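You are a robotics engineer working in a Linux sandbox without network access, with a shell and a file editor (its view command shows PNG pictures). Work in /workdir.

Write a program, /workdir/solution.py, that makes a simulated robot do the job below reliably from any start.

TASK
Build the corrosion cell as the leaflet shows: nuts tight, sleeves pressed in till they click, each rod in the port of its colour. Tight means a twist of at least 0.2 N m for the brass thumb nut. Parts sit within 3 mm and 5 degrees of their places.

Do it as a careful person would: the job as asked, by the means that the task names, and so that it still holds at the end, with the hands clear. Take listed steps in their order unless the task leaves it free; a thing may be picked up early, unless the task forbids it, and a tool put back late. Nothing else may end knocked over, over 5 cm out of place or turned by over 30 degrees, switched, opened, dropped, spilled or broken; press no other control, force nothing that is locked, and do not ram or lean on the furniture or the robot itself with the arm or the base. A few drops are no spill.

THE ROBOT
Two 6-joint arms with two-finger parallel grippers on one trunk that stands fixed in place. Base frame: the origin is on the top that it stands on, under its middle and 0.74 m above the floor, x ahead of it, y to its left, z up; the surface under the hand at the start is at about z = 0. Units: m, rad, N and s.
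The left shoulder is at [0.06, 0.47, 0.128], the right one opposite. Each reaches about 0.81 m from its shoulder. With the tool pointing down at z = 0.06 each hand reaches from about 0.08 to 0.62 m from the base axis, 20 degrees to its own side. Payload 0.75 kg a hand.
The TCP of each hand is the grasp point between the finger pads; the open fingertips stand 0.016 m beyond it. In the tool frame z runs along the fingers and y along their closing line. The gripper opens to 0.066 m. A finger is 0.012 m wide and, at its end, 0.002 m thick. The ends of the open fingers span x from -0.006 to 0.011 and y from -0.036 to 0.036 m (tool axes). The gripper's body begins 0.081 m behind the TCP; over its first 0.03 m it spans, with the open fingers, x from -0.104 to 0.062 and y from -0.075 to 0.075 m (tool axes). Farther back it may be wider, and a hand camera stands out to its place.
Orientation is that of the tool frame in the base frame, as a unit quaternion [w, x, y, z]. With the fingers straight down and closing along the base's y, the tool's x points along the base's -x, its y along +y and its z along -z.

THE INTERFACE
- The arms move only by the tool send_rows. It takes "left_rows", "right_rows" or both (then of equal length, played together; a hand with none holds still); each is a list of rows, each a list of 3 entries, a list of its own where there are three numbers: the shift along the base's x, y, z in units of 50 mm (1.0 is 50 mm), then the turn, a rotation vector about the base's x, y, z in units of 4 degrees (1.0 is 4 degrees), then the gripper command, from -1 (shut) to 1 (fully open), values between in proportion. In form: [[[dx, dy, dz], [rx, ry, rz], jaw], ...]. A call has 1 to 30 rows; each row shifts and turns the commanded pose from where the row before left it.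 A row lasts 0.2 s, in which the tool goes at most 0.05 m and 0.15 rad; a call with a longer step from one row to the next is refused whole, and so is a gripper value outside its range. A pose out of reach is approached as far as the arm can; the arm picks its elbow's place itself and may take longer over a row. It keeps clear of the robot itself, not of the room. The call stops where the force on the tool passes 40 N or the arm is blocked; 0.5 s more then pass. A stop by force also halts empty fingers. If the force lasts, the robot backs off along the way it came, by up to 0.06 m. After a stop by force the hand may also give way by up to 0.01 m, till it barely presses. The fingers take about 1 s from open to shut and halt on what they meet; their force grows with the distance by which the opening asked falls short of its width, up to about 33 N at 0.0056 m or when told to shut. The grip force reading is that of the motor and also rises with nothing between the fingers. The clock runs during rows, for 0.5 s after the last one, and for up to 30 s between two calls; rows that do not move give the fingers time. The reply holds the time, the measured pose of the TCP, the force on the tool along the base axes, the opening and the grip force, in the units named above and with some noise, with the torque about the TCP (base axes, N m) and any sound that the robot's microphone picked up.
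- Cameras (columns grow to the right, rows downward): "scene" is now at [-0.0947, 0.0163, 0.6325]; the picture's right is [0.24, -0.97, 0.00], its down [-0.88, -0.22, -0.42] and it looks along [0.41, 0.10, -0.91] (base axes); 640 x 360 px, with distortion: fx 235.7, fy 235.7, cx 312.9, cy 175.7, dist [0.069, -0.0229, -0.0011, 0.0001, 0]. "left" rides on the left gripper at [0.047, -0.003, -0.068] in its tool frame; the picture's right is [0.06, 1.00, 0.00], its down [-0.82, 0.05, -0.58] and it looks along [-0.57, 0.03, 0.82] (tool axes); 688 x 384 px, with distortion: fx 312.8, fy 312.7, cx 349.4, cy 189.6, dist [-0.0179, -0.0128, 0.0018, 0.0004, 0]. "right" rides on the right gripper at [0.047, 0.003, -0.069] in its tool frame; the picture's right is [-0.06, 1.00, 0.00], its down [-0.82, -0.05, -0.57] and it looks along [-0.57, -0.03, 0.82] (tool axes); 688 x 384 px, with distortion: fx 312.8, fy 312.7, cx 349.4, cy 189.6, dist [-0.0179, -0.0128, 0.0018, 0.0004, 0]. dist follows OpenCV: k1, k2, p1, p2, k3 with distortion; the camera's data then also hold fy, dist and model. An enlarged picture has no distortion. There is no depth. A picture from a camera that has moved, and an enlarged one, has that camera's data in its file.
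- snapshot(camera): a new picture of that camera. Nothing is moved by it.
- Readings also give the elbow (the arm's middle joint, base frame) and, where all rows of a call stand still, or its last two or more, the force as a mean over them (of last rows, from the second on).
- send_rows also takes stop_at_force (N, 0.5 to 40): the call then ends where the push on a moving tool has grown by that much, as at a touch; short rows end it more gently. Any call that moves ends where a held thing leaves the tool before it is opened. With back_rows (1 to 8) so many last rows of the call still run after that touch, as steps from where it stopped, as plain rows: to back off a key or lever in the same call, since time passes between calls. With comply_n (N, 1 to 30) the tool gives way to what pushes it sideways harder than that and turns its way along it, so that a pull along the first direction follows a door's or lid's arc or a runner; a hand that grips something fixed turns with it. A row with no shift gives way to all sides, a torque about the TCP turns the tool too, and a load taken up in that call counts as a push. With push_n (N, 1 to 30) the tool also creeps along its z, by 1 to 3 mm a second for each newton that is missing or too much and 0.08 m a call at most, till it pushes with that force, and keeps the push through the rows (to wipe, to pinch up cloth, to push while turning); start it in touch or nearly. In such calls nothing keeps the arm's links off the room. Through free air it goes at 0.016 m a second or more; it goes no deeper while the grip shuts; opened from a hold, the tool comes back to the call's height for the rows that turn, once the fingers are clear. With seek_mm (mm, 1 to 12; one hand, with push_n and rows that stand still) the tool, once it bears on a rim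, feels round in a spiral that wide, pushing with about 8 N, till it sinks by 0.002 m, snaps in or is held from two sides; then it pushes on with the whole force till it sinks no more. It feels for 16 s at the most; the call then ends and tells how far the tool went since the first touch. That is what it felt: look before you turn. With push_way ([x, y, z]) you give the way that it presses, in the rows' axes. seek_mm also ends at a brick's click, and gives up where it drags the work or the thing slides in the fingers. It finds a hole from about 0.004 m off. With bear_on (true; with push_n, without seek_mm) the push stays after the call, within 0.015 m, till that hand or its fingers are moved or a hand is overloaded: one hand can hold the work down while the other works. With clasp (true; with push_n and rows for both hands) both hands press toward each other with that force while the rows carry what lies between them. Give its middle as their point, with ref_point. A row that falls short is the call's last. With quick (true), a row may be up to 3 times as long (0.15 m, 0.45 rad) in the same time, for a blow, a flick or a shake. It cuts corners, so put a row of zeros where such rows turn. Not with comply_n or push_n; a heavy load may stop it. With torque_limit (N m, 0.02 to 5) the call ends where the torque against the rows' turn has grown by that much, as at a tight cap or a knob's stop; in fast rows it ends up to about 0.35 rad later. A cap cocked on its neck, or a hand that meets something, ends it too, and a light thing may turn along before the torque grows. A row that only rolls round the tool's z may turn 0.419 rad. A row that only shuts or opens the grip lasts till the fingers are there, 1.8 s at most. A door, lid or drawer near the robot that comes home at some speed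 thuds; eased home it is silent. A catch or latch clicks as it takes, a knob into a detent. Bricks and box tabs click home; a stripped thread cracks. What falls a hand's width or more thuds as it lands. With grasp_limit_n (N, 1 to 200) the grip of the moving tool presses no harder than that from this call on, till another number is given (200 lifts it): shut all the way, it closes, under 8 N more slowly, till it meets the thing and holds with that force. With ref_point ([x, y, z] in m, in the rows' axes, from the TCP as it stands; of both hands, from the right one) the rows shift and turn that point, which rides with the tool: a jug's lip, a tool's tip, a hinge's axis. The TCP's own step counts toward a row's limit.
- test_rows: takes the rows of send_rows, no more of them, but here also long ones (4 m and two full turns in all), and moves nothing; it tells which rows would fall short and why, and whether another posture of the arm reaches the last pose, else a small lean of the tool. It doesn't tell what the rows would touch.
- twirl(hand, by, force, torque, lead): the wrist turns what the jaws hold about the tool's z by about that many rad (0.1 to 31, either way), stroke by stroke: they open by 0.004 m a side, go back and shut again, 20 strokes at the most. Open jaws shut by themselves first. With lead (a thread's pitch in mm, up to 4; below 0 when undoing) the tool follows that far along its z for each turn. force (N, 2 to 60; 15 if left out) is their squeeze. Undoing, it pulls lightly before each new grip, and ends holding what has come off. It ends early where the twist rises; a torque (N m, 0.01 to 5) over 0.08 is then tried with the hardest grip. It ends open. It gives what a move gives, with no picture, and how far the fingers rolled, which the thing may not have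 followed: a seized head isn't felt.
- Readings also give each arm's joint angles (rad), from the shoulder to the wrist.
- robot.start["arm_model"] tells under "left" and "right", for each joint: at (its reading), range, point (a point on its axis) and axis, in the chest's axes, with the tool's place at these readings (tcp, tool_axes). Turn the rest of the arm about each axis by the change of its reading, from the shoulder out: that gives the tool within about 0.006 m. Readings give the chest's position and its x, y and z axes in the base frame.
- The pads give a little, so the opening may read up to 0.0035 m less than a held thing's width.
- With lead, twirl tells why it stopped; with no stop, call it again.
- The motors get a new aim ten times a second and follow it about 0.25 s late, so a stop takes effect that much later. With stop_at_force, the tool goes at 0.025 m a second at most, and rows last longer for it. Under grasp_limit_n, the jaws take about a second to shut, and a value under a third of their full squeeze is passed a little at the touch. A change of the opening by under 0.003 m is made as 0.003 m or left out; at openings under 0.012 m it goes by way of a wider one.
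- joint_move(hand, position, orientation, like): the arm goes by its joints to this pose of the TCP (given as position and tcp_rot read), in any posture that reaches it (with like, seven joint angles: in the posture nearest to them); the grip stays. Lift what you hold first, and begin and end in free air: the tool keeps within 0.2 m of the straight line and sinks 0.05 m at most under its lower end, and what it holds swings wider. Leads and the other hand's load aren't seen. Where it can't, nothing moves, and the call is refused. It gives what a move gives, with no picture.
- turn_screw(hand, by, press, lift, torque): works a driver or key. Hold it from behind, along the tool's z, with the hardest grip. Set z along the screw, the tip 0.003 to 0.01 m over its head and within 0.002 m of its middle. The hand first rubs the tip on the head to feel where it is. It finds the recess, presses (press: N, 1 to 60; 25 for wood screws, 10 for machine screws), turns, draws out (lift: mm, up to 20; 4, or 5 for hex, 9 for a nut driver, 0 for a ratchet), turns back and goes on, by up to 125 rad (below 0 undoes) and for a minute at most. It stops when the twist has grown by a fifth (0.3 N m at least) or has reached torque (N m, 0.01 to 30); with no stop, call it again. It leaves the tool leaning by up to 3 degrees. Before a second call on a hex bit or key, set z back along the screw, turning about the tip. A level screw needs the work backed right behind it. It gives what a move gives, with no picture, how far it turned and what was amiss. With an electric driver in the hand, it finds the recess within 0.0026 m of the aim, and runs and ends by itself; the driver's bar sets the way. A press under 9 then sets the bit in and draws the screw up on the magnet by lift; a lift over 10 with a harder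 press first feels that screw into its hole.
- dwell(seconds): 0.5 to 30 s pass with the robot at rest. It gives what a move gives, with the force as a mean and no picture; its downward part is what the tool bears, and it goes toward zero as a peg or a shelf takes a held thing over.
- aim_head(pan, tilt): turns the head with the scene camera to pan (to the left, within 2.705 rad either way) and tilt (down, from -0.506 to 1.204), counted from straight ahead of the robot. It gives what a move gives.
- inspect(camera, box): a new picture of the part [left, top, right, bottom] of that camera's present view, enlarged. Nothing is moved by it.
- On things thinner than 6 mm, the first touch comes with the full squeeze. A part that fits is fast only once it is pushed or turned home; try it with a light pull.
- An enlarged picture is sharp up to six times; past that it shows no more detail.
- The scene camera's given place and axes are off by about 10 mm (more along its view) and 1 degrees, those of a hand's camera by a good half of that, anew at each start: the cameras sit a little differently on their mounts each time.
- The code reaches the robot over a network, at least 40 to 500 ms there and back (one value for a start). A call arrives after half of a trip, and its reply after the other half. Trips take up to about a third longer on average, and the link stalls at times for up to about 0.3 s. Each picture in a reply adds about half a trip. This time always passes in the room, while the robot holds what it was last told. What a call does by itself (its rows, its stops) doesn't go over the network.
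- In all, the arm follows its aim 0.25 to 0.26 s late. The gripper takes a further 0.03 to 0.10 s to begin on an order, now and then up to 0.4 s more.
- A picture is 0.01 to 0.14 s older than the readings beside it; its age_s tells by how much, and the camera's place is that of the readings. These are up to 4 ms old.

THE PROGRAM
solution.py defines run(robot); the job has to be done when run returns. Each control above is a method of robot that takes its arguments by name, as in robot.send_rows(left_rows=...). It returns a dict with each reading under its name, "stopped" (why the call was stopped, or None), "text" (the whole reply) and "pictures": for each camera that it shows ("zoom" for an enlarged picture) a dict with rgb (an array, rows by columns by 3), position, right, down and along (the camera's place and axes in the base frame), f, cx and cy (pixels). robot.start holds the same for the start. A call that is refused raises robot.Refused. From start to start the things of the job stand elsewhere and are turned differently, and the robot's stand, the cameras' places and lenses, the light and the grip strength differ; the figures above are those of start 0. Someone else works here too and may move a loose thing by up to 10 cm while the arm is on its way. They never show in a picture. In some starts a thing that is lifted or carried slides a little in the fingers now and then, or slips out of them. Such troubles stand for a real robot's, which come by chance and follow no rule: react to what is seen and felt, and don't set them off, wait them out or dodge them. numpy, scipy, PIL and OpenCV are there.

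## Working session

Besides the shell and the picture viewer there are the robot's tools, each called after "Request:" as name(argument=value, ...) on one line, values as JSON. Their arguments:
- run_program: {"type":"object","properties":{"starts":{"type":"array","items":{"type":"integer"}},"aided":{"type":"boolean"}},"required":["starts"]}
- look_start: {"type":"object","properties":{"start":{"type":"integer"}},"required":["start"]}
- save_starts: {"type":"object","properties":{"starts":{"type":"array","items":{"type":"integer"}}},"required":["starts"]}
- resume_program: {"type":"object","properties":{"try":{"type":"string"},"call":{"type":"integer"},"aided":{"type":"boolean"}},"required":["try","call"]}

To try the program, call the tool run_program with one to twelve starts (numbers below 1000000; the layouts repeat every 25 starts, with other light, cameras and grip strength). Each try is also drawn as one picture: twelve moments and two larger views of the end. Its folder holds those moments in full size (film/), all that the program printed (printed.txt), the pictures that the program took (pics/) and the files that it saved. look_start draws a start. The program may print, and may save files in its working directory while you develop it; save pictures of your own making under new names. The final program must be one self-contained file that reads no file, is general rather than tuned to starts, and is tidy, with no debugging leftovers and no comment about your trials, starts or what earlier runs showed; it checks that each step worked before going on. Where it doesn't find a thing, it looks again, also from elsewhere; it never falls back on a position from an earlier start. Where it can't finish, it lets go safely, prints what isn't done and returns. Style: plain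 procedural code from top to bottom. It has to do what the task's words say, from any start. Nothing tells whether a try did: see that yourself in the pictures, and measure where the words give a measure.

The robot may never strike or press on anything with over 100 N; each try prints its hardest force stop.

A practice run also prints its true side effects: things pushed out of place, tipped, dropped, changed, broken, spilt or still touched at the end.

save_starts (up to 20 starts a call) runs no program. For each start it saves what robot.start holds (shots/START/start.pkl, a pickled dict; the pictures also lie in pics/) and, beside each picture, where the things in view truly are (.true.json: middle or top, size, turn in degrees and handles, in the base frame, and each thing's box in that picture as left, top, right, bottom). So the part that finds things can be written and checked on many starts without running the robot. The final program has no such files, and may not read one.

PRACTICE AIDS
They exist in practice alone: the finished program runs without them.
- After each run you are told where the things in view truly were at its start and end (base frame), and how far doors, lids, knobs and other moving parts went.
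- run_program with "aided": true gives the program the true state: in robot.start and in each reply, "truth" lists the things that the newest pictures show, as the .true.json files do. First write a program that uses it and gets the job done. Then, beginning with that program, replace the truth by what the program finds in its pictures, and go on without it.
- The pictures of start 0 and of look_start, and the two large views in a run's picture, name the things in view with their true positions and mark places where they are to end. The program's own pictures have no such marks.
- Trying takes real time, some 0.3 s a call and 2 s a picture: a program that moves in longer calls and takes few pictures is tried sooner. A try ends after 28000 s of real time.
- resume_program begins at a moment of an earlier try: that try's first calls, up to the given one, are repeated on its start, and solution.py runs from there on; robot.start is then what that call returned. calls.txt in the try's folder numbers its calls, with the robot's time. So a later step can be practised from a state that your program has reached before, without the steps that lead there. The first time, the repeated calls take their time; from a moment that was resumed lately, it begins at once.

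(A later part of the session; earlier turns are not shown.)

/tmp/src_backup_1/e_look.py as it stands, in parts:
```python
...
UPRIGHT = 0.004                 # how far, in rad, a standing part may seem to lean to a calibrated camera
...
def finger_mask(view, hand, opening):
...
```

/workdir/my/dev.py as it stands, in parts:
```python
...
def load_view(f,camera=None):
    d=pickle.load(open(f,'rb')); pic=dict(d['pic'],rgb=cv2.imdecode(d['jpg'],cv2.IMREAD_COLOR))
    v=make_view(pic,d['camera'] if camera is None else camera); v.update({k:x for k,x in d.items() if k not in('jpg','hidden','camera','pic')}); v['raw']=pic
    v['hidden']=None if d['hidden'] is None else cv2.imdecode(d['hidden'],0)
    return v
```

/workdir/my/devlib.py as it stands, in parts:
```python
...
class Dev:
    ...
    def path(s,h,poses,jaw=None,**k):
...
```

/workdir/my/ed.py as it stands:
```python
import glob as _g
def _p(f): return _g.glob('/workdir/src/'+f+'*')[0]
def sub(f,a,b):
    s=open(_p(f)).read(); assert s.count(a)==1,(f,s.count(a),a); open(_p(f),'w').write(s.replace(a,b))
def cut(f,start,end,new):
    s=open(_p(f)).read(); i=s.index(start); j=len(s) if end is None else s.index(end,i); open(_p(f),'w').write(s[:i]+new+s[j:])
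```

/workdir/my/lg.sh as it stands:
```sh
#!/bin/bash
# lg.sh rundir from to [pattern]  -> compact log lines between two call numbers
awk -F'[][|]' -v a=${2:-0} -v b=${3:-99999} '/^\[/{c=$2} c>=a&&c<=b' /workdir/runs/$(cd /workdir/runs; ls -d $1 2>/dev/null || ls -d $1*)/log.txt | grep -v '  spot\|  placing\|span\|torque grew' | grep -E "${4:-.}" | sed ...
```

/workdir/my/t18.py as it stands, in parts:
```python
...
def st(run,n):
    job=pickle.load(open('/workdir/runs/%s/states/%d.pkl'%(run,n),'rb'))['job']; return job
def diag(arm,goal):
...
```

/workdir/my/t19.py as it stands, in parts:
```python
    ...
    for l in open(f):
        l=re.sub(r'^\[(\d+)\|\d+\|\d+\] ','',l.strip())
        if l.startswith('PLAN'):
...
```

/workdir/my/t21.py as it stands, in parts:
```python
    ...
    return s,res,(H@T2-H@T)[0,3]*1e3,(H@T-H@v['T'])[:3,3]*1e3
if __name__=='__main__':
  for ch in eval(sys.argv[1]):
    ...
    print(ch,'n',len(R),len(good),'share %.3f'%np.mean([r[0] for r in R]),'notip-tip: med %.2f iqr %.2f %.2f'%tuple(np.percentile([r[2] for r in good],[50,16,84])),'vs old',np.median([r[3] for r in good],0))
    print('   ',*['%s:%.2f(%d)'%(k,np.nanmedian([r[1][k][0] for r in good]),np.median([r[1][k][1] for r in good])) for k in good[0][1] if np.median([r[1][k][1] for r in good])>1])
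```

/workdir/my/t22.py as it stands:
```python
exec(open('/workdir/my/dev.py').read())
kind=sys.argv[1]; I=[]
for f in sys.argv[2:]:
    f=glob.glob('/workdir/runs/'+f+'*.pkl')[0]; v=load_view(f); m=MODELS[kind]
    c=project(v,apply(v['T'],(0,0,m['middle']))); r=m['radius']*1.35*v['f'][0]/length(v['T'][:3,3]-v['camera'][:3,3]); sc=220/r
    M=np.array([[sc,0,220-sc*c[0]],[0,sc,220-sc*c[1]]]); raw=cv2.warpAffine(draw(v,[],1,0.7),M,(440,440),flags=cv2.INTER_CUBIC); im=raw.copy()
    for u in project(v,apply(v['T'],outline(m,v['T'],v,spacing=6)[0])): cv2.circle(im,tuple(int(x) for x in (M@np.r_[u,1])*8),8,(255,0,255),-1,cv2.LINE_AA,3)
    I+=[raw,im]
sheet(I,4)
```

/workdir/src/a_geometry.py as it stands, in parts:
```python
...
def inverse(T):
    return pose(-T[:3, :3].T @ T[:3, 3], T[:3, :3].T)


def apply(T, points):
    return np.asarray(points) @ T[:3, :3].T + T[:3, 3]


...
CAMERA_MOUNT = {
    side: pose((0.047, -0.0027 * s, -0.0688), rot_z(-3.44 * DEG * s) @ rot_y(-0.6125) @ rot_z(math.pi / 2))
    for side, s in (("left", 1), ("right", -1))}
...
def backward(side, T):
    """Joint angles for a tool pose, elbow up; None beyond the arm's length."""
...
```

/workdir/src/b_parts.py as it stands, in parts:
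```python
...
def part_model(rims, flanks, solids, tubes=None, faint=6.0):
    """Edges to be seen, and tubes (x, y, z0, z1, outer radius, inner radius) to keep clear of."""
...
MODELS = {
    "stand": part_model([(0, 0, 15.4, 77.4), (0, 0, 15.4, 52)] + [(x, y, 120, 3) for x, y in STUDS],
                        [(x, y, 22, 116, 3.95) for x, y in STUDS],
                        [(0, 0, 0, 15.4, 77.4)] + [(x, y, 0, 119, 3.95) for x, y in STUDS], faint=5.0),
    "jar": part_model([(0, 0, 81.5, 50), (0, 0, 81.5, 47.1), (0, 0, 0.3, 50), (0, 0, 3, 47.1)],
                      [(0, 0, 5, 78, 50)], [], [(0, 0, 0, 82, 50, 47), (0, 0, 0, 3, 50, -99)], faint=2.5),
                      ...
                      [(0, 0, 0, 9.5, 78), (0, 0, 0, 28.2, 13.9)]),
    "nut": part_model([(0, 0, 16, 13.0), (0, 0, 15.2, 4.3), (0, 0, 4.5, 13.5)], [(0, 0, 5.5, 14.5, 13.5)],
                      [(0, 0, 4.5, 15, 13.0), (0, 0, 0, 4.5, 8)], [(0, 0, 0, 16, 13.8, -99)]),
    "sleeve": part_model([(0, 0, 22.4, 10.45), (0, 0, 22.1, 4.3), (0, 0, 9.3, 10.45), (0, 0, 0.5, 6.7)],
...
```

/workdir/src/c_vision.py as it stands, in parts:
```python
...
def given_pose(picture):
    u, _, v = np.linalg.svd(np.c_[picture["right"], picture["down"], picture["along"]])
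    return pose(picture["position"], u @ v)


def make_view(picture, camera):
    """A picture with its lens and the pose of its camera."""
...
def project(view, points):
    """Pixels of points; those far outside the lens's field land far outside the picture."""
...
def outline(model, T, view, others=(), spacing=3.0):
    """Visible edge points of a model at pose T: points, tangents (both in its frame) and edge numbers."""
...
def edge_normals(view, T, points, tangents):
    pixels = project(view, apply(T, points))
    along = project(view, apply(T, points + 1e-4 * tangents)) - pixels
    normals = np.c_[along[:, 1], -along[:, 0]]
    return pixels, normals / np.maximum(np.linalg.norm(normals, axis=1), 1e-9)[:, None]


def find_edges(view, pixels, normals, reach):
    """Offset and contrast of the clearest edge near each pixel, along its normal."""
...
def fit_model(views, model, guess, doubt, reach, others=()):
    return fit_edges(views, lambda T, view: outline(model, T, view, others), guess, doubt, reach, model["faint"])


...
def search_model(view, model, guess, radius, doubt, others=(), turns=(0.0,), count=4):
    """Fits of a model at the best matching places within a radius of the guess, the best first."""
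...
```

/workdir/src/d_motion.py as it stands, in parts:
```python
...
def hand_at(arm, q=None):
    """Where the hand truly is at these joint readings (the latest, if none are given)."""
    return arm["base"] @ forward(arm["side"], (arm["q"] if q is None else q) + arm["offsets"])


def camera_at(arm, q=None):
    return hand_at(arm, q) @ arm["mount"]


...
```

View /workdir/my/a.png

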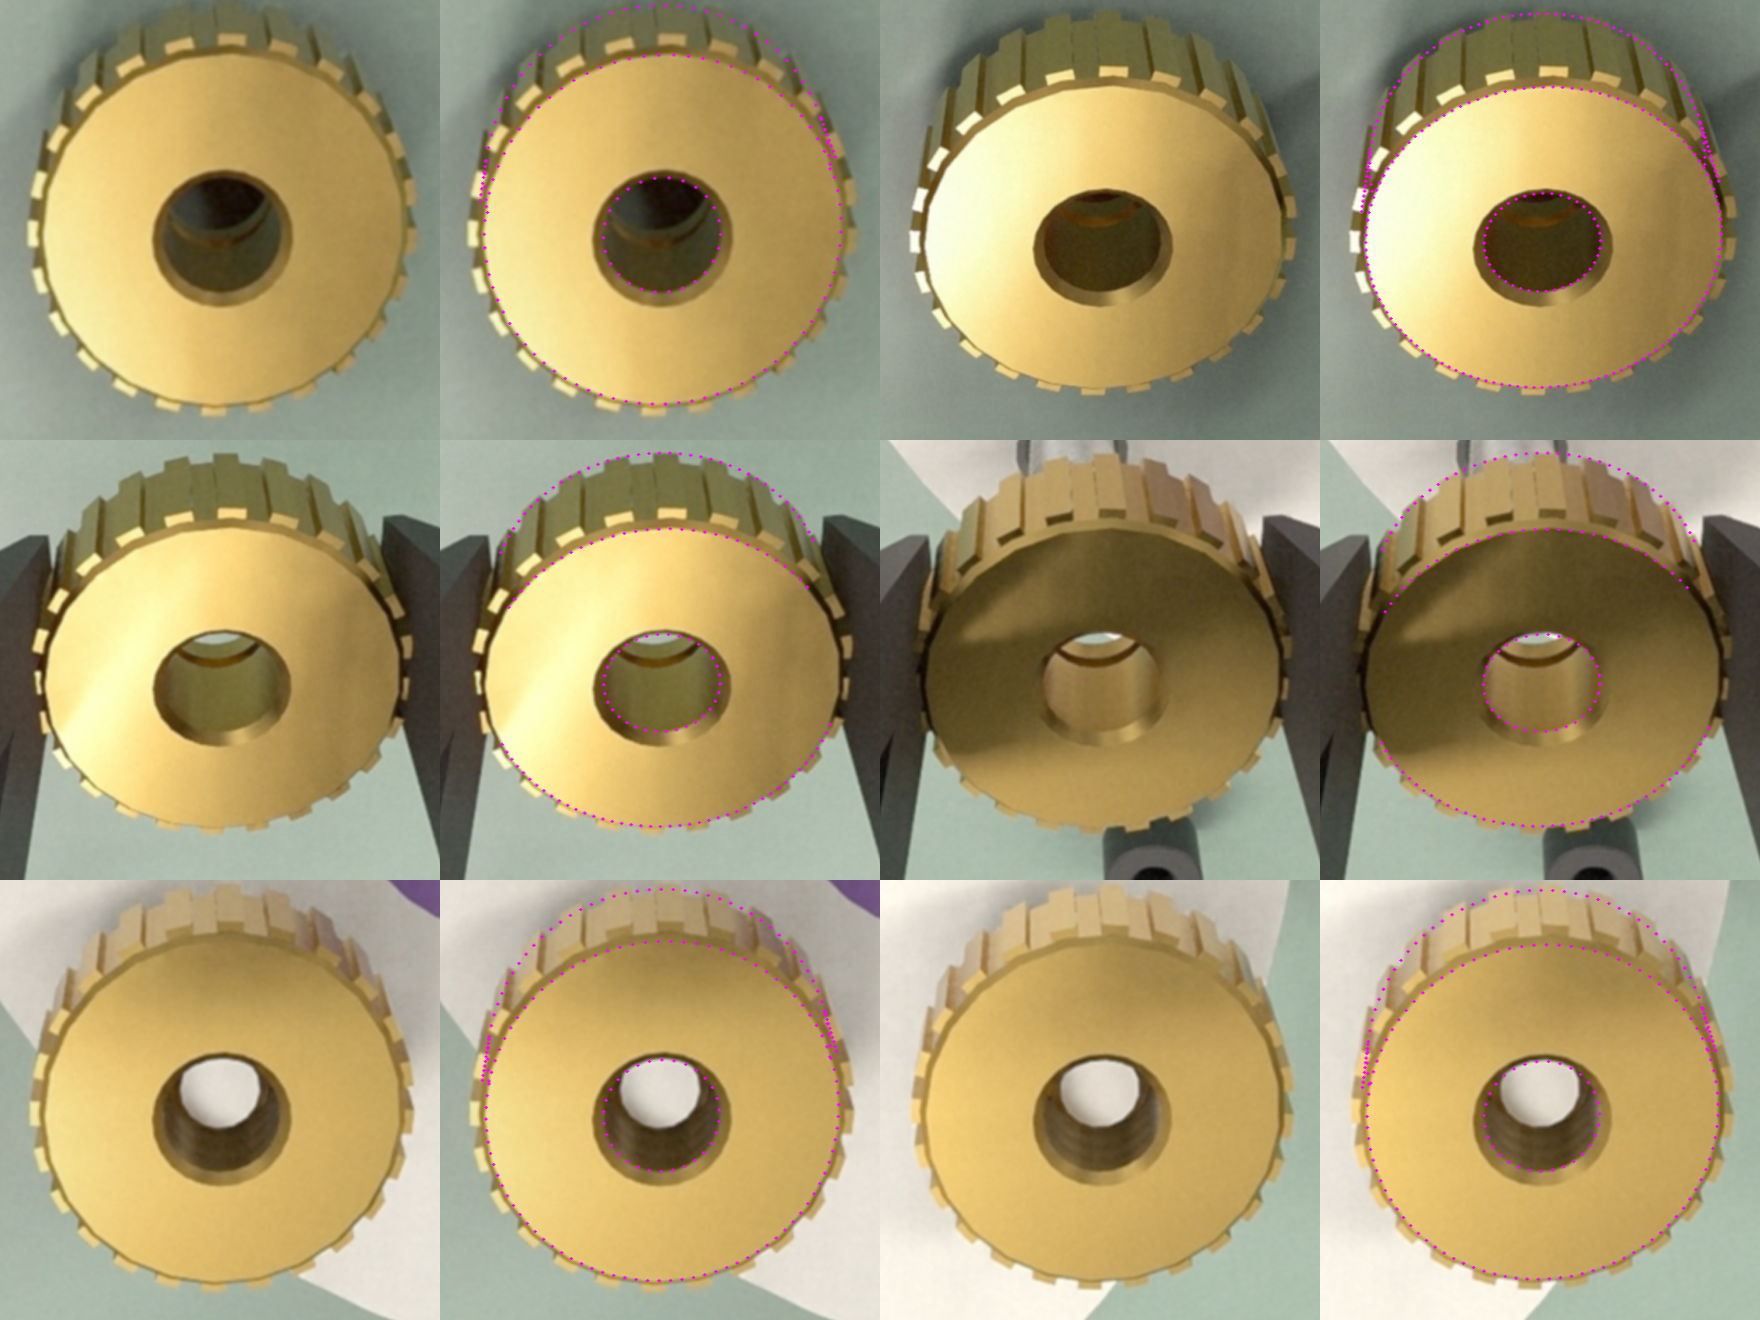

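```bash
cd /workdir && cat > my/t23.py <<'E'
exec(open('/workdir/my/dev.py').read())
from multiprocessing import Pool
cv2.setNumThreads(1)
kind=sys.argv[1]
files=sorted(glob.glob('/workdir/runs/032_start*/dbg/[0-9][0-9][0-9]_%s.pkl'%kind))[::int(sys.argv[3]) if len(sys.argv)>3 else 1]
def one(a):
    f,m=a; v=load_view(f)
    T,s,_=search_model(v,m,v['guess'],0.006,[.003,.003,.0015,UPRIGHT,UPRIGHT,0],v['others'])[0]
    pts,tan,num=outline(m,T,v,v['others']); px,n=edge_normals(v,T,pts,tan); off,con=find_edges(v,px,n,2.5)
    out=project(v,apply(T,pts+np.c_[pts[:,:2]/np.linalg.norm(pts[:,:2],axis=1)[:,None]*1e-3,0*off]))-px; k=(out*n).sum(1)
    eye=apply(inverse(T),v['camera'][:3,3]); near=(pts[:,:2]@eye[:2])>0; res={}
    for e in range(len(m['rims'])+len(m['flanks'])):
        for nn in (0,1):
            g=(num==e)&(con>4)&(near==nn); res[e,nn]=(np.median(off[g]*np.sign(k[g])) if g.sum()>3 else np.nan, g.sum())
    return s,res,T[2,3]*1e3,v['guess'][2,3]*1e3
if __name__=='__main__':
  for args in eval(sys.argv[2]):
    m=MODELS[kind] if args is None else part_model(*args); R=Pool(2).map(one,[(f,m) for f in files])
    z=np.array([r[2] for r in R if r[3]<20]); zs=np.array([r[2]-r[3] for r in R if r[3]>20]); S=np.array([r[0] for r in R])
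    print('n',len(R),'share %.2f min %.2f'%(S.mean(),S.min()),'bench z %.2f sd %.2f'%(z.mean(),z.std()),'seated %.2f sd %.2f'%(zs.mean(),zs.std()))
    print('   ',*['%s:%.2f(%d)'%(k,np.nanmedian([r[1][k][0] for r in R]),np.median([r[1][k][1] for r in R])) for k in R[0][1] if np.median([r[1][k][1] for r in R])>3])
E
S="[(0,0,4.5,15,13.0),(0,0,0,4.5,8)]"
time python3 my/t23.py nut "[None,([(0,0,16,13),(0,0,16,5),(0,0,4.5,13.5)],[(0,0,5.5,14.5,13.5)],$S),([(0,0,16,13),(0,0,16,5),(0,0,15.2,4.3),(0,0,4.5,13.5)],[(0,0,5.5,14.5,13.5)],$S),([(0,0,16,13),(0,0,16,5),(0,0,5,13.6)],[(0,0,5.5,14.5,14)],$S),([(0,0,15,13),(0,0,15,5),(0,0,4,13.6)],[],$S)]" 2>&1 | grep -v "Warn\|print("; python3 my/t22.py sleeve 032_start0/dbg/{072,073,074,077,079,080}; ls runs/032_start0/dbg | grep -E "sleeve.*jpg" | head -12 | tr '\n' ' '
```

```text
n 119 share 0.73 min 0.00 bench z -0.03 sd 1.34 seated -0.22 sd 0.89
    (0, 0):-0.01(80) (0, 1):0.00(79) (1, 0):0.08(31) (1, 1):0.14(30) (2, 1):-0.11(63) (3, 1):-0.39(37)
n 119 share 0.69 min 0.00 bench z 0.03 sd 1.34 seated -0.20 sd 0.90
    (0, 0):-0.02(80) (0, 1):-0.04(79) (1, 0):0.87(36) (1, 1):0.78(36) (2, 1):-0.20(63) (3, 1):-0.41(39)
n 119 share 0.73 min 0.00 bench z -0.02 sd 1.34 seated -0.54 sd 0.39
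    (0, 0):-0.04(80) (0, 1):-0.06(79) (1, 0):0.91(36) (1, 1):0.76(36) (2, 0):0.08(31) (2, 1):0.12(30) (3, 1):-0.15(62) (4, 1):-0.42(38)
n 119 share 0.68 min 0.00 bench z 0.11 sd 1.21 seated 0.10 sd 0.68
    (0, 0):-0.05(80) (0, 1):-0.16(80) (1, 0):0.85(36) (1, 1):0.74(36) (2, 1):-0.19(61) (3, 1):0.59(40)
n 119 share 0.70 min 0.00 bench z 0.92 sd 1.24 seated 0.45 sd 0.28
    (0, 0):-0.01(80) (0, 1):-0.06(79) (1, 0):0.92(36) (1, 1):0.77(36) (2, 1):-0.24(62)
071_sleeve.jpg 072_sleeve.jpg 073_load_sleeve.jpg 074_load_sleeve.jpg 076_load_sleeve.jpg 077_load_sleeve.jpg 079_sleeve.jpg 080_sleeve.jpg 081_sleeve.jpg 082_load_sleeve.jpg 083_load_sleeve.jpg 085_load_sleeve.jpg 
real	1m2.234s
user	1m56.982s
sys	0m3.142s
```

```bash
cd /workdir && S="[(0,0,4.5,15,13.0),(0,0,0,4.5,8)]"; python3 my/t23.py nut "[([(0,0,15.5,13),(0,0,15.5,5.1),(0,0,14.7,4.3),(0,0,4.2,13.5)],[],$S),([(0,0,15.5,13),(0,0,15.5,5.1),(0,0,4.2,13.5)],[],$S)]" 2>&1 | grep -v "Warn\|print(";python3 my/t23.py sleeve "[None]" 2 2>&1 | grep -v "Warn\|print("; python3 my/t22.py sleeve 032_start0/dbg/{071,072,073,076,079,085}
```

```text
n 119 share 0.81 min 0.00 bench z 0.41 sd 1.21 seated -0.09 sd 0.18
    (0, 0):-0.08(80) (0, 1):-0.04(80) (1, 0):0.20(36) (1, 1):0.08(37) (2, 0):0.04(31) (2, 1):0.16(30) (3, 1):-0.35(61)
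n 119 share 0.79 min 0.00 bench z 0.40 sd 1.21 seated -0.11 sd 0.18
    (0, 0):-0.07(80) (0, 1):-0.02(79) (1, 0):0.20(36) (1, 1):0.09(37) (2, 1):-0.36(61)
n 97 share 0.93 min 0.83 bench z 0.44 sd 0.82 seated 0.90 sd 0.23
    (0, 0):0.01(79) (0, 1):0.16(74) (1, 0):0.20(32) (1, 1):0.21(33) (2, 1):-0.04(76) (4, 1):-0.37(53)
```

View /workdir/my/a.png

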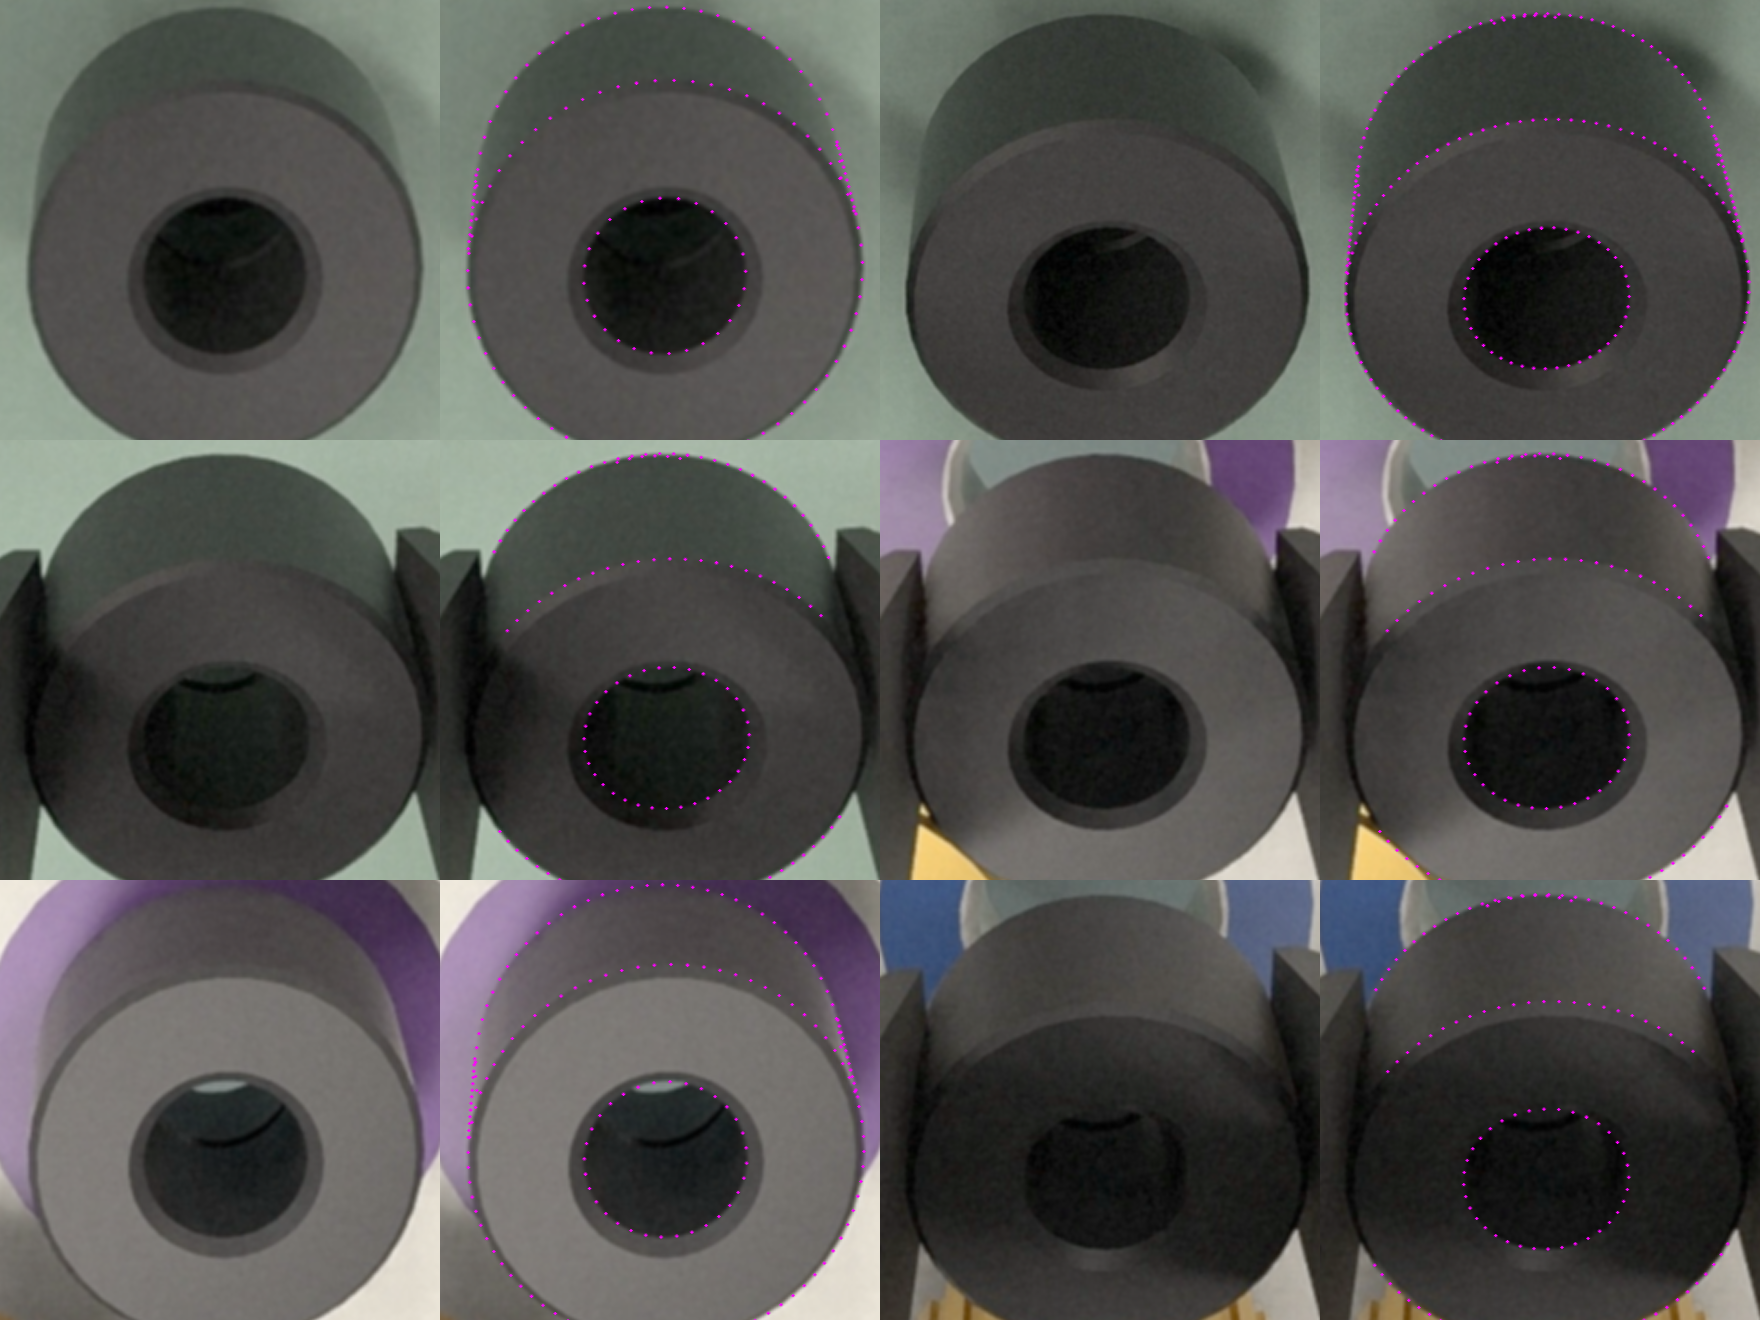

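```bash
cd /workdir && python3 - <<'E'
exec(open('/workdir/my/ed.py').read())
sub('b_parts','''    "nut": part_model([(0, 0, 16, 13.0), (0, 0, 15.2, 4.3), (0, 0, 4.5, 13.5)], [(0, 0, 5.5, 14.5, 13.5)],
''','''    "nut": part_model([(0, 0, 15.5, 13), (0, 0, 15.5, 5.1), (0, 0, 14.7, 4.3), (0, 0, 4.2, 13.5)], [],
''')
E
for s in 0 2 3 4 5 7 9 11 13 16 18 19; do echo "== $s"; W=120 my/lg.sh 032_start$s 0 9999 'PLAN|dipped|TROUBLE|lowered' | awk '/PLAN/{f=($3=="nut"||$3=="sleeve"||$3=="lid"||$3=="jar"||$3=="gasket")} f' | sed -E 's/^[0-9]+ //; s/PLAN ([a-z]+) (.)[a-z]+ \[ ?([0-9]+)\. ([-0-9]+).*/\n\1\2\3,\4/; s/dipped to ([-0-9.]+) of [0-9.]+ \[ ?([-0-9.]+) ([-0-9.]+).*/\1(\2,\3)/; s/dipped more to ([-0-9.]+).*/+\1/; s/lowered to ([-0-9.]+).*/=\1/; s/TROUBLE.*/T/' | tr '\n' ' ' | sed -E 's/ (nut|sleeve|lid|jar|gasket)/|\1/g; s/sleeve/S/g; s/nut/N/g' | cut -c1-900; echo; done
```

```text
== 0
|jarl300,0 0.6(-0.19,1.1) =0.6 |gasketl310,0 0.3(-0.53,0.66) =0.3 |lidl330,5 14.5(-0.77,0.63) =-0.3 |Nr50,0 7.7(0.39,-2.16) =7.7 |Nr60,0 7.3(0.22,-2.04) =7.3 |Nr60,0 7.3(-0.08,-2.42) =7.3 |Sr320,0 7.3(0.62,-0.25) +6.6 1.4(-0.09,-1.47) =1.4 |Sr290,0 6.7(0.69,-0.19) +7.2 1.6(0.52,-1.47) =1.6 |Sr10,0 1.9(0.4,-1.12) =1.9 |Sr90,0 6.5(0.67,-0.8) +6.5 5.5(0.71,-0.67) +5.9 1.0(0.46,-1.64) =1.0 |Sl300,0 6.8(-0.66,-0.13) +6.5 1.8(-0.57,0.98) =1.8 |Sr60,0 1.4(0.81,-0.68) =1.4 

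== 2
|jarr80,0 3.0(-2.02,-0.47) +2.1 =0.4 |gasketl310,-5 3.3(-0.24,0.62) +0.1 =0.1 |lidl0,20 15.8(-0.69,0.14) =-1.0 |Nr70,0 8.5(0.32,-1.69) =8.5 |Nr160,0 16.2(-0.61,-0.72) +16.2 15.9(-0.79,-1.17) +15.9 14.8(-1.55,-1.28) +14.0 T 1.1(-0.74,-2.39) =1.1 |Nr80,0 15.8(-0.96,-0.9) +11.1 =8.3 |Nr30,0 8.3(-0.63,0.28) =8.3 |Sr0,0 5.1(-0.9,-0.36) +2.6 =1.6 |Sr30,10 2.1(-0.59,-0.83) =2.1 |Sr60,0 2.2(-0.75,-1.74) =2.2 |Sr90,0 6.6(-0.47,-1.24) +6.6 2.2(-0.97,-1.69) =1.3 |Sr80,30 9.5(0.4,-0.09) +8.4 8.2(-0.4,-0.87) +7.6 6.3(-1.,-1.23) +6.3 T 0.8(-2.23,-1.37) =0.8 |Sr30,30 7.1(-1.06,-0.35) +7.0 3.0(-1.3,-1.14) =1.6 |Sr140,15 2.5(-1.01,-1.64) =2.1 

== 3
|jarl290,0 -0.1(-0.08,1.15) =-0.1 |gasketl320,0 0.1(0.34,0.23) =0.1 |lidl330,0 15.9(-0.09,0.42) =-1.0 |Nr70,0 9.7(1.18,0.17) =7.5 |Nr60,0 7.9(1.32,0.01) =7.9 |Nr20,-10 7.2(0.47,1.05) =7.2 |Sr40,0 1.9(-0.27,-0.02) =1.9 |Sr110,0 2.7(0.55,-0.52) =1.5 |Sr90,5 1.8(-0.36,0.32) =1.8 |Sr60,0 0.9(0.33,0.21) =0.9 |Sr60,0 6.4(0.13,0.65) +5.0 5.1(0.36,-0.21) +2.1 =2.1 |Sr80,0 0.8(0.47,-0.3) =0.8 

== 4
|jarl300,0 -0.5(-1.23,2.13) =-0.5 |gasketl310,0 7.2(-0.26,1.) +6.4 1.5(0.38,1.05) =1.2 |lidl10,0 17.2(0.66,0.88) =0.7 |Nr150,0 14.1(1.14,0.73) +14.1 7.4(0.76,-0.22) =7.4 |Nr50,0 7.3(0.57,-0.31) =7.3 |Nr30,0 7.1(0.14,0.11) =7.1 |Sr350,0 1.1(0.37,-0.54) =1.1 |Sr50,0 2.1(1.42,-0.54) =2.1 |Sr60,0 1.8(0.59,-0.66) =1.8 |Sr40,10 1.6(1.28,-0.41) =1.6 |Sr80,0 6.9(1.83,0.3) +7.0 6.3(1.39,-0.71) +1.7 =1.7 |Sr0,0 7.4(1.,0.32) +5.3 1.5(0.64,-0.43) =1.5 

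== 5
|jarl0,0 0.6(-1.63,2.34) =0.6 |gasketl310,0 -0.4(-1.43,0.66) =-0.4 |lidl310,0 16.5(0.2,1.42) =0 |Nr20,0 T |Nr350,0 T |Nr320,0 6.7(0.38,-1.17) =6.7 |Nr40,5 8.7(-0.79,-1.01) =7.7 |Nr10,0 7.9(-0.71,-1.12) =7.9 |Sr330,0 1.3(-0.33,-1.48) =1.3 |Sr60,0 1.1(-0.13,-1.26) =1.1 |Sr30,20 7.1(0.42,-0.01) +7.1 6.8(0.17,-1.5) +1.7 =1.7 |Sr30,0 1.4(0.12,-1.86) =1.4 |Sr90,0 6.9(-0.24,-0.52) +7.5 6.1(0.19,-1.61) +6.1 1.0(-0.13,-1.4) =1.0 |Sr60,0 1.1(-0.78,-1.4) =1.1 

== 7
|jarl310,0 -0.1(0.82,0.16) =-0.1 |gasketl320,0 0.5(-0.34,0.43) =0.5 |lidl300,0 16.2(1.02,-0.52) =-0.4 |Nr10,-10 10.1(0.33,1.54) =9.3 |Nr0,-10 8.9(0.66,1.82) =8.5 |Nr100,10 T 0.5(-0.64,0.67) =0.5 |Nr100,15 T -0.8(0.05,0.51) =-0.8 |Nr280,-10 9.3(0.35,0.25) =9.7 T |Sr160,-10 6.9(0.33,1.26) +6.1 0.9(1.05,0.28) =0.9 |Sr70,5 6.3(1.84,1.2) +7.0 5.9(1.25,0.75) +0.7 =0.7 |Sr20,0 1.5(0.94,0.3) =1.5 |Sr40,0 1.7(0.87,0.13) =1.7 |Sl230,20 6.0(0.63,0.19) +6.0 5.7(0.12,0.88) +1.6 =1.6 |Sr60,5 5.5(0.31,0.19) +1.3 =1.3 

== 9
|jarl290,0 T |jarl320,0 -0.1(0.84,-0.96) =-0.1 |gasketl330,0 0.5(0.38,-0.25) =0.5 |lidl60,0 14.8(-1.1,0.) =-0.6 |Nr0,0 7.6(0.78,0.67) =7.6 |Nr10,-10 8.9(0.74,0.45) =8.9 |Nl60,0 7.2(1.11,0.9) =7.2 |Sr90,5 3.0(0.08,0.55) =1.6 |Sr40,0 1.3(0.18,1.48) =1.3 |Sr30,0 2.1(0.18,0.55) =2.1 |Sr200,-10 1.7(0.3,0.71) =1.7 |Sr10,0 5.2(0.26,0.69) +1.6 =1.6 |Sr50,0 1.8(0.07,0.53) =1.8 

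== 11
|jarl300,0 2.2(-0.9,1.32) =0 |gasketl320,0 -0.1(0.19,-0.58) =-0.1 |lidl40,0 15.1(-0.89,0.77) =0.7 |Nr60,0 10.5(0.11,-2.09) =7.5 |Nr30,5 7.1(-0.01,-1.58) =7.1 |Nr20,0 7.0(-1.64,-0.87) =7.0 |Sr300,15 8.1(-0.42,0.35) +4.5 =1.4 |Sr20,0 1.4(-0.57,-0.95) =1.4 |Sr70,0 7.1(-0.45,-0.32) +6.3 7.2(-0.41,-0.25) +7.2 6.9(-0.33,-0.18) +6.9 T -0.4(-1.83,-2.79) =-0.4 |Sr310,-10 7.0(0.42,-0.97) +1.9 =1.9 |Sr30,0 4.8(0.31,-0.98) +-0.8 =-0.8 |Sl330,0 1.9(-0.63,0.02) =1.9 |Sr30,0 3.4(-0.35,-1.75) =2.0 

== 13
|jarl290,0 1.5(-0.22,1.64) =2.2 |gasketl320,0 -0.8(0.6,0.94) =-0.8 |lidl340,5 10.0(-0.52,1.77) =-1.4 |Nr50,10 13.8(-1.,-0.91) +12.9 14.0(-0.05,-0.54) +13.0 6.5(-1.35,-1.16) =6.5 |Nl240,20 7.6(-0.5,-0.18) =7.6 |Nr300,-10 T 

== 16
|jarl330,15 0.2(-2.32,-0.31) =0.2 |gasketl310,0 T |gasketl340,0 1.6(-0.65,0.22) =0.2 |lidl210,15 16.7(-0.7,-0.03) =-0.7 |Nr40,5 7.3(-0.63,-0.06) =7.3 |Nr30,5 14.1(-0.2,0.46) +7.4 =7.4 |Nr10,0 14.9(0.07,0.72) +8.7 =8.7 |Sr330,0 2.5(0.02,1.1) =1.8 |Sr290,-10 T 1.4(-0.76,-0.17) =-1.2 |Sr110,10 T |Sr220,-10 2.1(-0.1,0.32) =2.1 |Sr20,0 1.8(0.2,0.38) =1.8 |Sr70,0 2.2(-0.31,-0.06) =2.2 |Sr40,5 1.4(0.33,0.9) =1.4 |Sr10,0 2.1(0.57,0.2) =2.1 

== 18
|jarl310,0 T |jarl340,0 1.5(0.35,-0.06) =0.2 |gasketl310,0 -0.7(-1.1,-0.77) =-0.7 |lidl320,0 14.6(-0.03,0.37) =-0.3 |Nr50,-5 7.7(0.94,0.68) =7.7 |Nr20,-10 7.4(1.29,0.95) =7.4 |Nr110,5 T |Nr290,-10 T 0.4(-0.34,-0.09) =0.4 |Nr230,-10 9.2(0.83,0.2) =7.8 |Sr190,5 1.6(0.79,0.03) =1.6 |Sr20,0 1.9(0.02,0.64) =1.9 |Sr60,0 7.6(0.4,0.86) +8.6 3.0(0.65,0.02) =2.1 |Sr150,0 5.9(1.11,0.73) +1.0 =1.0 |Sr140,15 2.3(0.32,0.56) =1.4 |Sr80,0 7.9(1.72,1.71) +8.7 7.9(1.09,1.21) +7.5 1.6(0.96,0.04) =1.6 

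== 19
|jarl290,0 1.1(-1.39,0.26) =1.1 |gasketl320,0 -0.2(0.13,-0.15) =-0.2 |lidl290,0 16.0(-0.45,-0.44) =-1.4 |Nr90,-10 T |Nr60,-10 9.9(0.21,0.2) =8.5 |Nl180,-10 14.8(-1.85,-0.2) +6.6 =6.6 |Nr40,0 9.5(-0.28,-0.72) =8.2 |Sr70,5 2.1(0.53,-0.99) =2.1 |Sl160,-5 0.9(-0.61,-0.19) =0.9 |Sr120,20 T 
```

```bash
cd /workdir && ls runs/032_start0/pics | sed -n '300,312p'; ls runs/032_start0/pics | wc -l; W=150 my/lg.sh 032_start0 462 500; cat runs/032_start0/pics/$(ls runs/032_start0/pics | grep json | sed -n 150p)
```

```text
607_zoom.png
609_right.json
609_right.png
617_zoom.json
617_zoom.png
618_zoom.json
618_zoom.png
620_zoom.json
620_zoom.png
625_zoom.json
625_zoom.png
628_zoom.json
628_zoom.png
534
462 STEP install_next ['sleeve'] 
462 PLAN sleeve right [320. 0.] 2.359361946706091
466 measure sleeve #71 (197.5 -202.3 0.5 | -0.1 0.1 0.0) 0.93 T 202 -208 z 0..23 -50.0
469 closed in (-0.7 -0.4 0.8 | -0.2 -0.3 -0.1)
470 measure sleeve #72 (197.4 -202.3 0.2 | -0.1 0.1 0.0) 0.93 T 202 -208 z 0..23 -50.0
471 closed 0.0196 33.0
473 load sleeve #73 0.94 [-0.61 -0.55 0.29 -0.05 -0.22 0. ] (197.1 -203.8 39.7 | -0.3 0.2 0.5) T 202 -209 z 39..62 -49.0
475 load sleeve #74 0.74 [-0.5 -0. 0.45 0.07 3.19 -0. ] (185.3 -46.6 147.0 | 1.4 3.0 99.6) T 193 -51 z 147..171 50.0
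476 measure lid #75 (156.4 -60.8 93.6 | 0.3 0.1 24.8) 0.93 T 164 -65 z 94..122 -66.0
479 load sleeve #76 0.91 [ 0.58 -0.01 -0.51 -0.06 -3.19 -0. ] (186.7 -44.9 109.2 | -1.7 -3.4 99.8) T 194 -51 z 108..133 50.0
479 line_up [0.27 1.78] 5.5 [ 0.7 5.04 -7.87 0.17 3.94 0.43]
481 line_up [-1.02 -0.71] 3.2 [ 1.58 1.1 4.45 0.37 -1.11 -1.87]
483 line_up [0.21 0.24] 4.9 [ 0.9 2.12 -2.75 -2.4 2.05 1.18]
484 dipped to 7.3 of 9.0 [ 0.62 -0.25 7.27] [-1.3 -5.5 3.9]
485 dipped more to 6.6 [ 0.51 -0.62 6.6 ] [1. 2.5 8.9]
488 load sleeve #77 0.94 [ 0.01 0. -0.02 0.01 -0.05 -0. ] (186.7 -44.5 110.5 | -0.3 -1.1 100.0) T 194 -50 z 110..134 50.0
488 line_up [0.32 2.08] 6.8 [ 0.67 0.49 -6.94 -0.05 -0.82 -1.89]
490 line_up [ 0.81 -0.2 ] 5.2 [-0.69 -0.49 -0.09 -2.38 -0.07 2.18]
492 line_up [ 0.36 -0.34] 3.6 [-0.29 0.94 3.51 -1.42 -3.23 1.45]
493 dipped to 1.4 of 9.0 [-0.09 -1.47 1.45] [-0.2 2.5 -0.1]
493 lowered to 1.4 [-0.09 -1.47 1.45]
494 sink [ 0.8 -0.96 8.2 ] [-0.9 -3.1 5.6] 0.0196
495 sink [ 0.82 -0.88 12.31] [-1.5 -4.6 12.8] 0.0196
496 sink [ 0.56 -0.4 17.14] [-3.8 -9. 17.7] 0.0196
497 > send_rows F [-2.6, -6.5, 21.7] w 0.0196 | heard: snap
497 sink [ 1.16 -0.78 19.04] [-2.6 -6.5 21.7] 0.0196
{"position": [0.135, -0.1303, 0.2046], "right": [-0.9718, 0.2316, -0.0443], "down": [0.1636, 0.7975, 0.5807], "along": [0.1698, 0.5571, -0.8129], "f": 789.3, "cx": 296.3, "cy": 300.3, "age_s": 0.035}
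```

```bash
cd /workdir && cat > my/t24.py <<'E'
exec(open('/workdir/my/dev.py').read())
import json,re
note=lambda *a:None
run='/workdir/runs/032_start%s/'%sys.argv[1]
log=open(run+'log.txt').read().split('\n')
states=sorted(int(os.path.basename(f)[:-4]) for f in glob.glob(run+'states/*'))
lid=None;I=[]
for l in log:
    m=re.match(r'\[(\d+)\|',l)
    if not m: continue
    c=int(m[1])
    if ' PLAN ' in l: side=l.split(' [')[0].split()[-1]; name=l.split('PLAN ')[1].split()[0]; job=pickle.load(open(run+'states/%d.pkl'%max(s for s in states if s<=c),'rb'))['job']; arm=[a for a in job['arms'] if a['side']==side][0]; lid=None; out=[]
    if 'measure lid' in l: lid=load_view(glob.glob(run+'dbg/%03d_*.pkl'%int(re.search(r'#(\d+)',l)[1]))[0])
    if 'line_up' in l and lid is not None and name!='lid':
        f=glob.glob(run+'pics/%03d_%s.png'%(c,side))
        if not f: continue
        pic=json.load(open(f[0][:-3]+'json')); pic['rgb']=cv2.imread(f[0])[:,:,::-1]
        q=backward(side,given_pose(pic)@inverse(CAMERA_MOUNT[side])); v=make_view(pic,camera_at(arm,q)); v['hidden']=finger_mask(v,hand_at(arm,q),0.02)
        T,s,_=fit_model([v],MODELS['lid'],lid['T'],[.003,.003,.0015,.01,.01,.05],0.003,lid['others'])
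        out.append('(%.1f %.1f %.1f)'%tuple((T-lid['T'])[:3,3]*1e3))
    if 'dipped to' in l and lid is not None: print(name,side,*out[-3:],re.sub(r'\s+',' ',l.split('dipped to')[1].split(']')[0])); out=[]
E
python3 my/t24.py 0; python3 my/t24.py 4
```

```text
lid left  14.5 of 26.0 [-0.77 0.63 14.52
nut right  7.7 of 16.0 [ 0.39 -2.16 7.67
nut right  7.3 of 16.0 [ 0.22 -2.04 7.27
nut right  7.3 of 16.0 [-0.08 -2.42 7.29
sleeve right  7.3 of 9.0 [ 0.62 -0.25 7.27
sleeve right  1.4 of 9.0 [-0.09 -1.47 1.45
sleeve right  6.7 of 9.0 [ 0.69 -0.19 6.71
sleeve right  1.6 of 9.0 [ 0.52 -1.47 1.55
sleeve right  1.9 of 9.0 [ 0.4 -1.12 1.92
sleeve right  6.5 of 9.0 [ 0.67 -0.8 6.45
sleeve right  5.5 of 9.0 [ 0.71 -0.67 5.49
sleeve right (0.3 -0.0 -0.0)  1.0 of 9.0 [ 0.46 -1.64 1.03
sleeve left  6.8 of 9.0 [-0.66 -0.13 6.82
sleeve left  1.8 of 9.0 [-0.57 0.98 1.79
sleeve right  1.4 of 9.0 [ 0.81 -0.68 1.42
green right  93.4 of 105.0 [ 1.07 -1.34 93.42
red right  77.2 of 87.0 [ 1.2 -0.79 77.19
red right (0.0 -0.3 -0.3) (-0.1 -0.2 -0.3)  76.2 of 87.0 [ 0.32 -1.14 76.25
yellow right  77.9 of 87.0 [ 0.18 -1.51 77.91
blue right (-0.2 0.2 -0.1)  77.1 of 87.0 [-0.35 -1.08 77.07
purple right  78.7 of 87.0 [ 0.79 -0.35 78.68
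lid left  17.2 of 26.0 [ 0.66 0.88 17.16
nut right  14.1 of 16.0 [ 1.14 0.73 14.08
nut right  7.4 of 16.0 [ 0.76 -0.22 7.37
nut right (0.0 -0.0 0.7) (0.0 0.1 0.4) (0.1 -0.1 0.7)  7.3 of 16.0 [ 0.57 -0.31 7.35
nut right (-0.1 -0.1 0.1) (-0.1 -0.1 0.3)  7.1 of 16.0 [0.14 0.11 7.15
sleeve right  1.1 of 9.0 [ 0.37 -0.54 1.06
sleeve right  2.1 of 9.0 [ 1.42 -0.54 2.11
sleeve right  1.8 of 9.0 [ 0.59 -0.66 1.82
sleeve right (0.0 -0.1 0.2)  1.6 of 9.0 [ 1.28 -0.41 1.6 
sleeve right  6.9 of 9.0 [1.83 0.3 6.85
sleeve right (0.3 0.3 -0.1) (0.1 0.1 -0.1) (0.1 0.3 0.0)  6.3 of 9.0 [ 1.39 -0.71 6.3 
sleeve right (-0.1 -0.4 -0.0) (-0.1 -0.3 -0.2)  7.4 of 9.0 [1. 0.32 7.35
sleeve right (-0.1 -0.3 -0.1) (-0.1 -0.3 -0.1) (-0.4 -0.4 -0.1)  1.5 of 9.0 [ 0.64 -0.43 1.48
green right (0.0 -0.6 0.0) (0.3 -0.5 -0.0)  93.8 of 105.0 [ 0.33 -0.97 93.76
red right  87.6 of 87.0 [ 3.29 1.97 87.62
red right  74.2 of 87.0 [ 1.68 -0.04 74.25
red right  77.0 of 87.0 [ 2.31 0.48 76.98
yellow right  78.0 of 87.0 [ 0.39 -0.4 77.97
blue right (-0.4 0.3 0.2) (-0.3 0.3 0.2) (-0.1 0.2 0.2)  74.8 of 87.0 [-0.16 -0.48 74.77
purple right (0.5 -0.2 0.0) (0.4 -0.2 -0.1)  74.6 of 87.0 [ 0.43 -0.24 74.61
```

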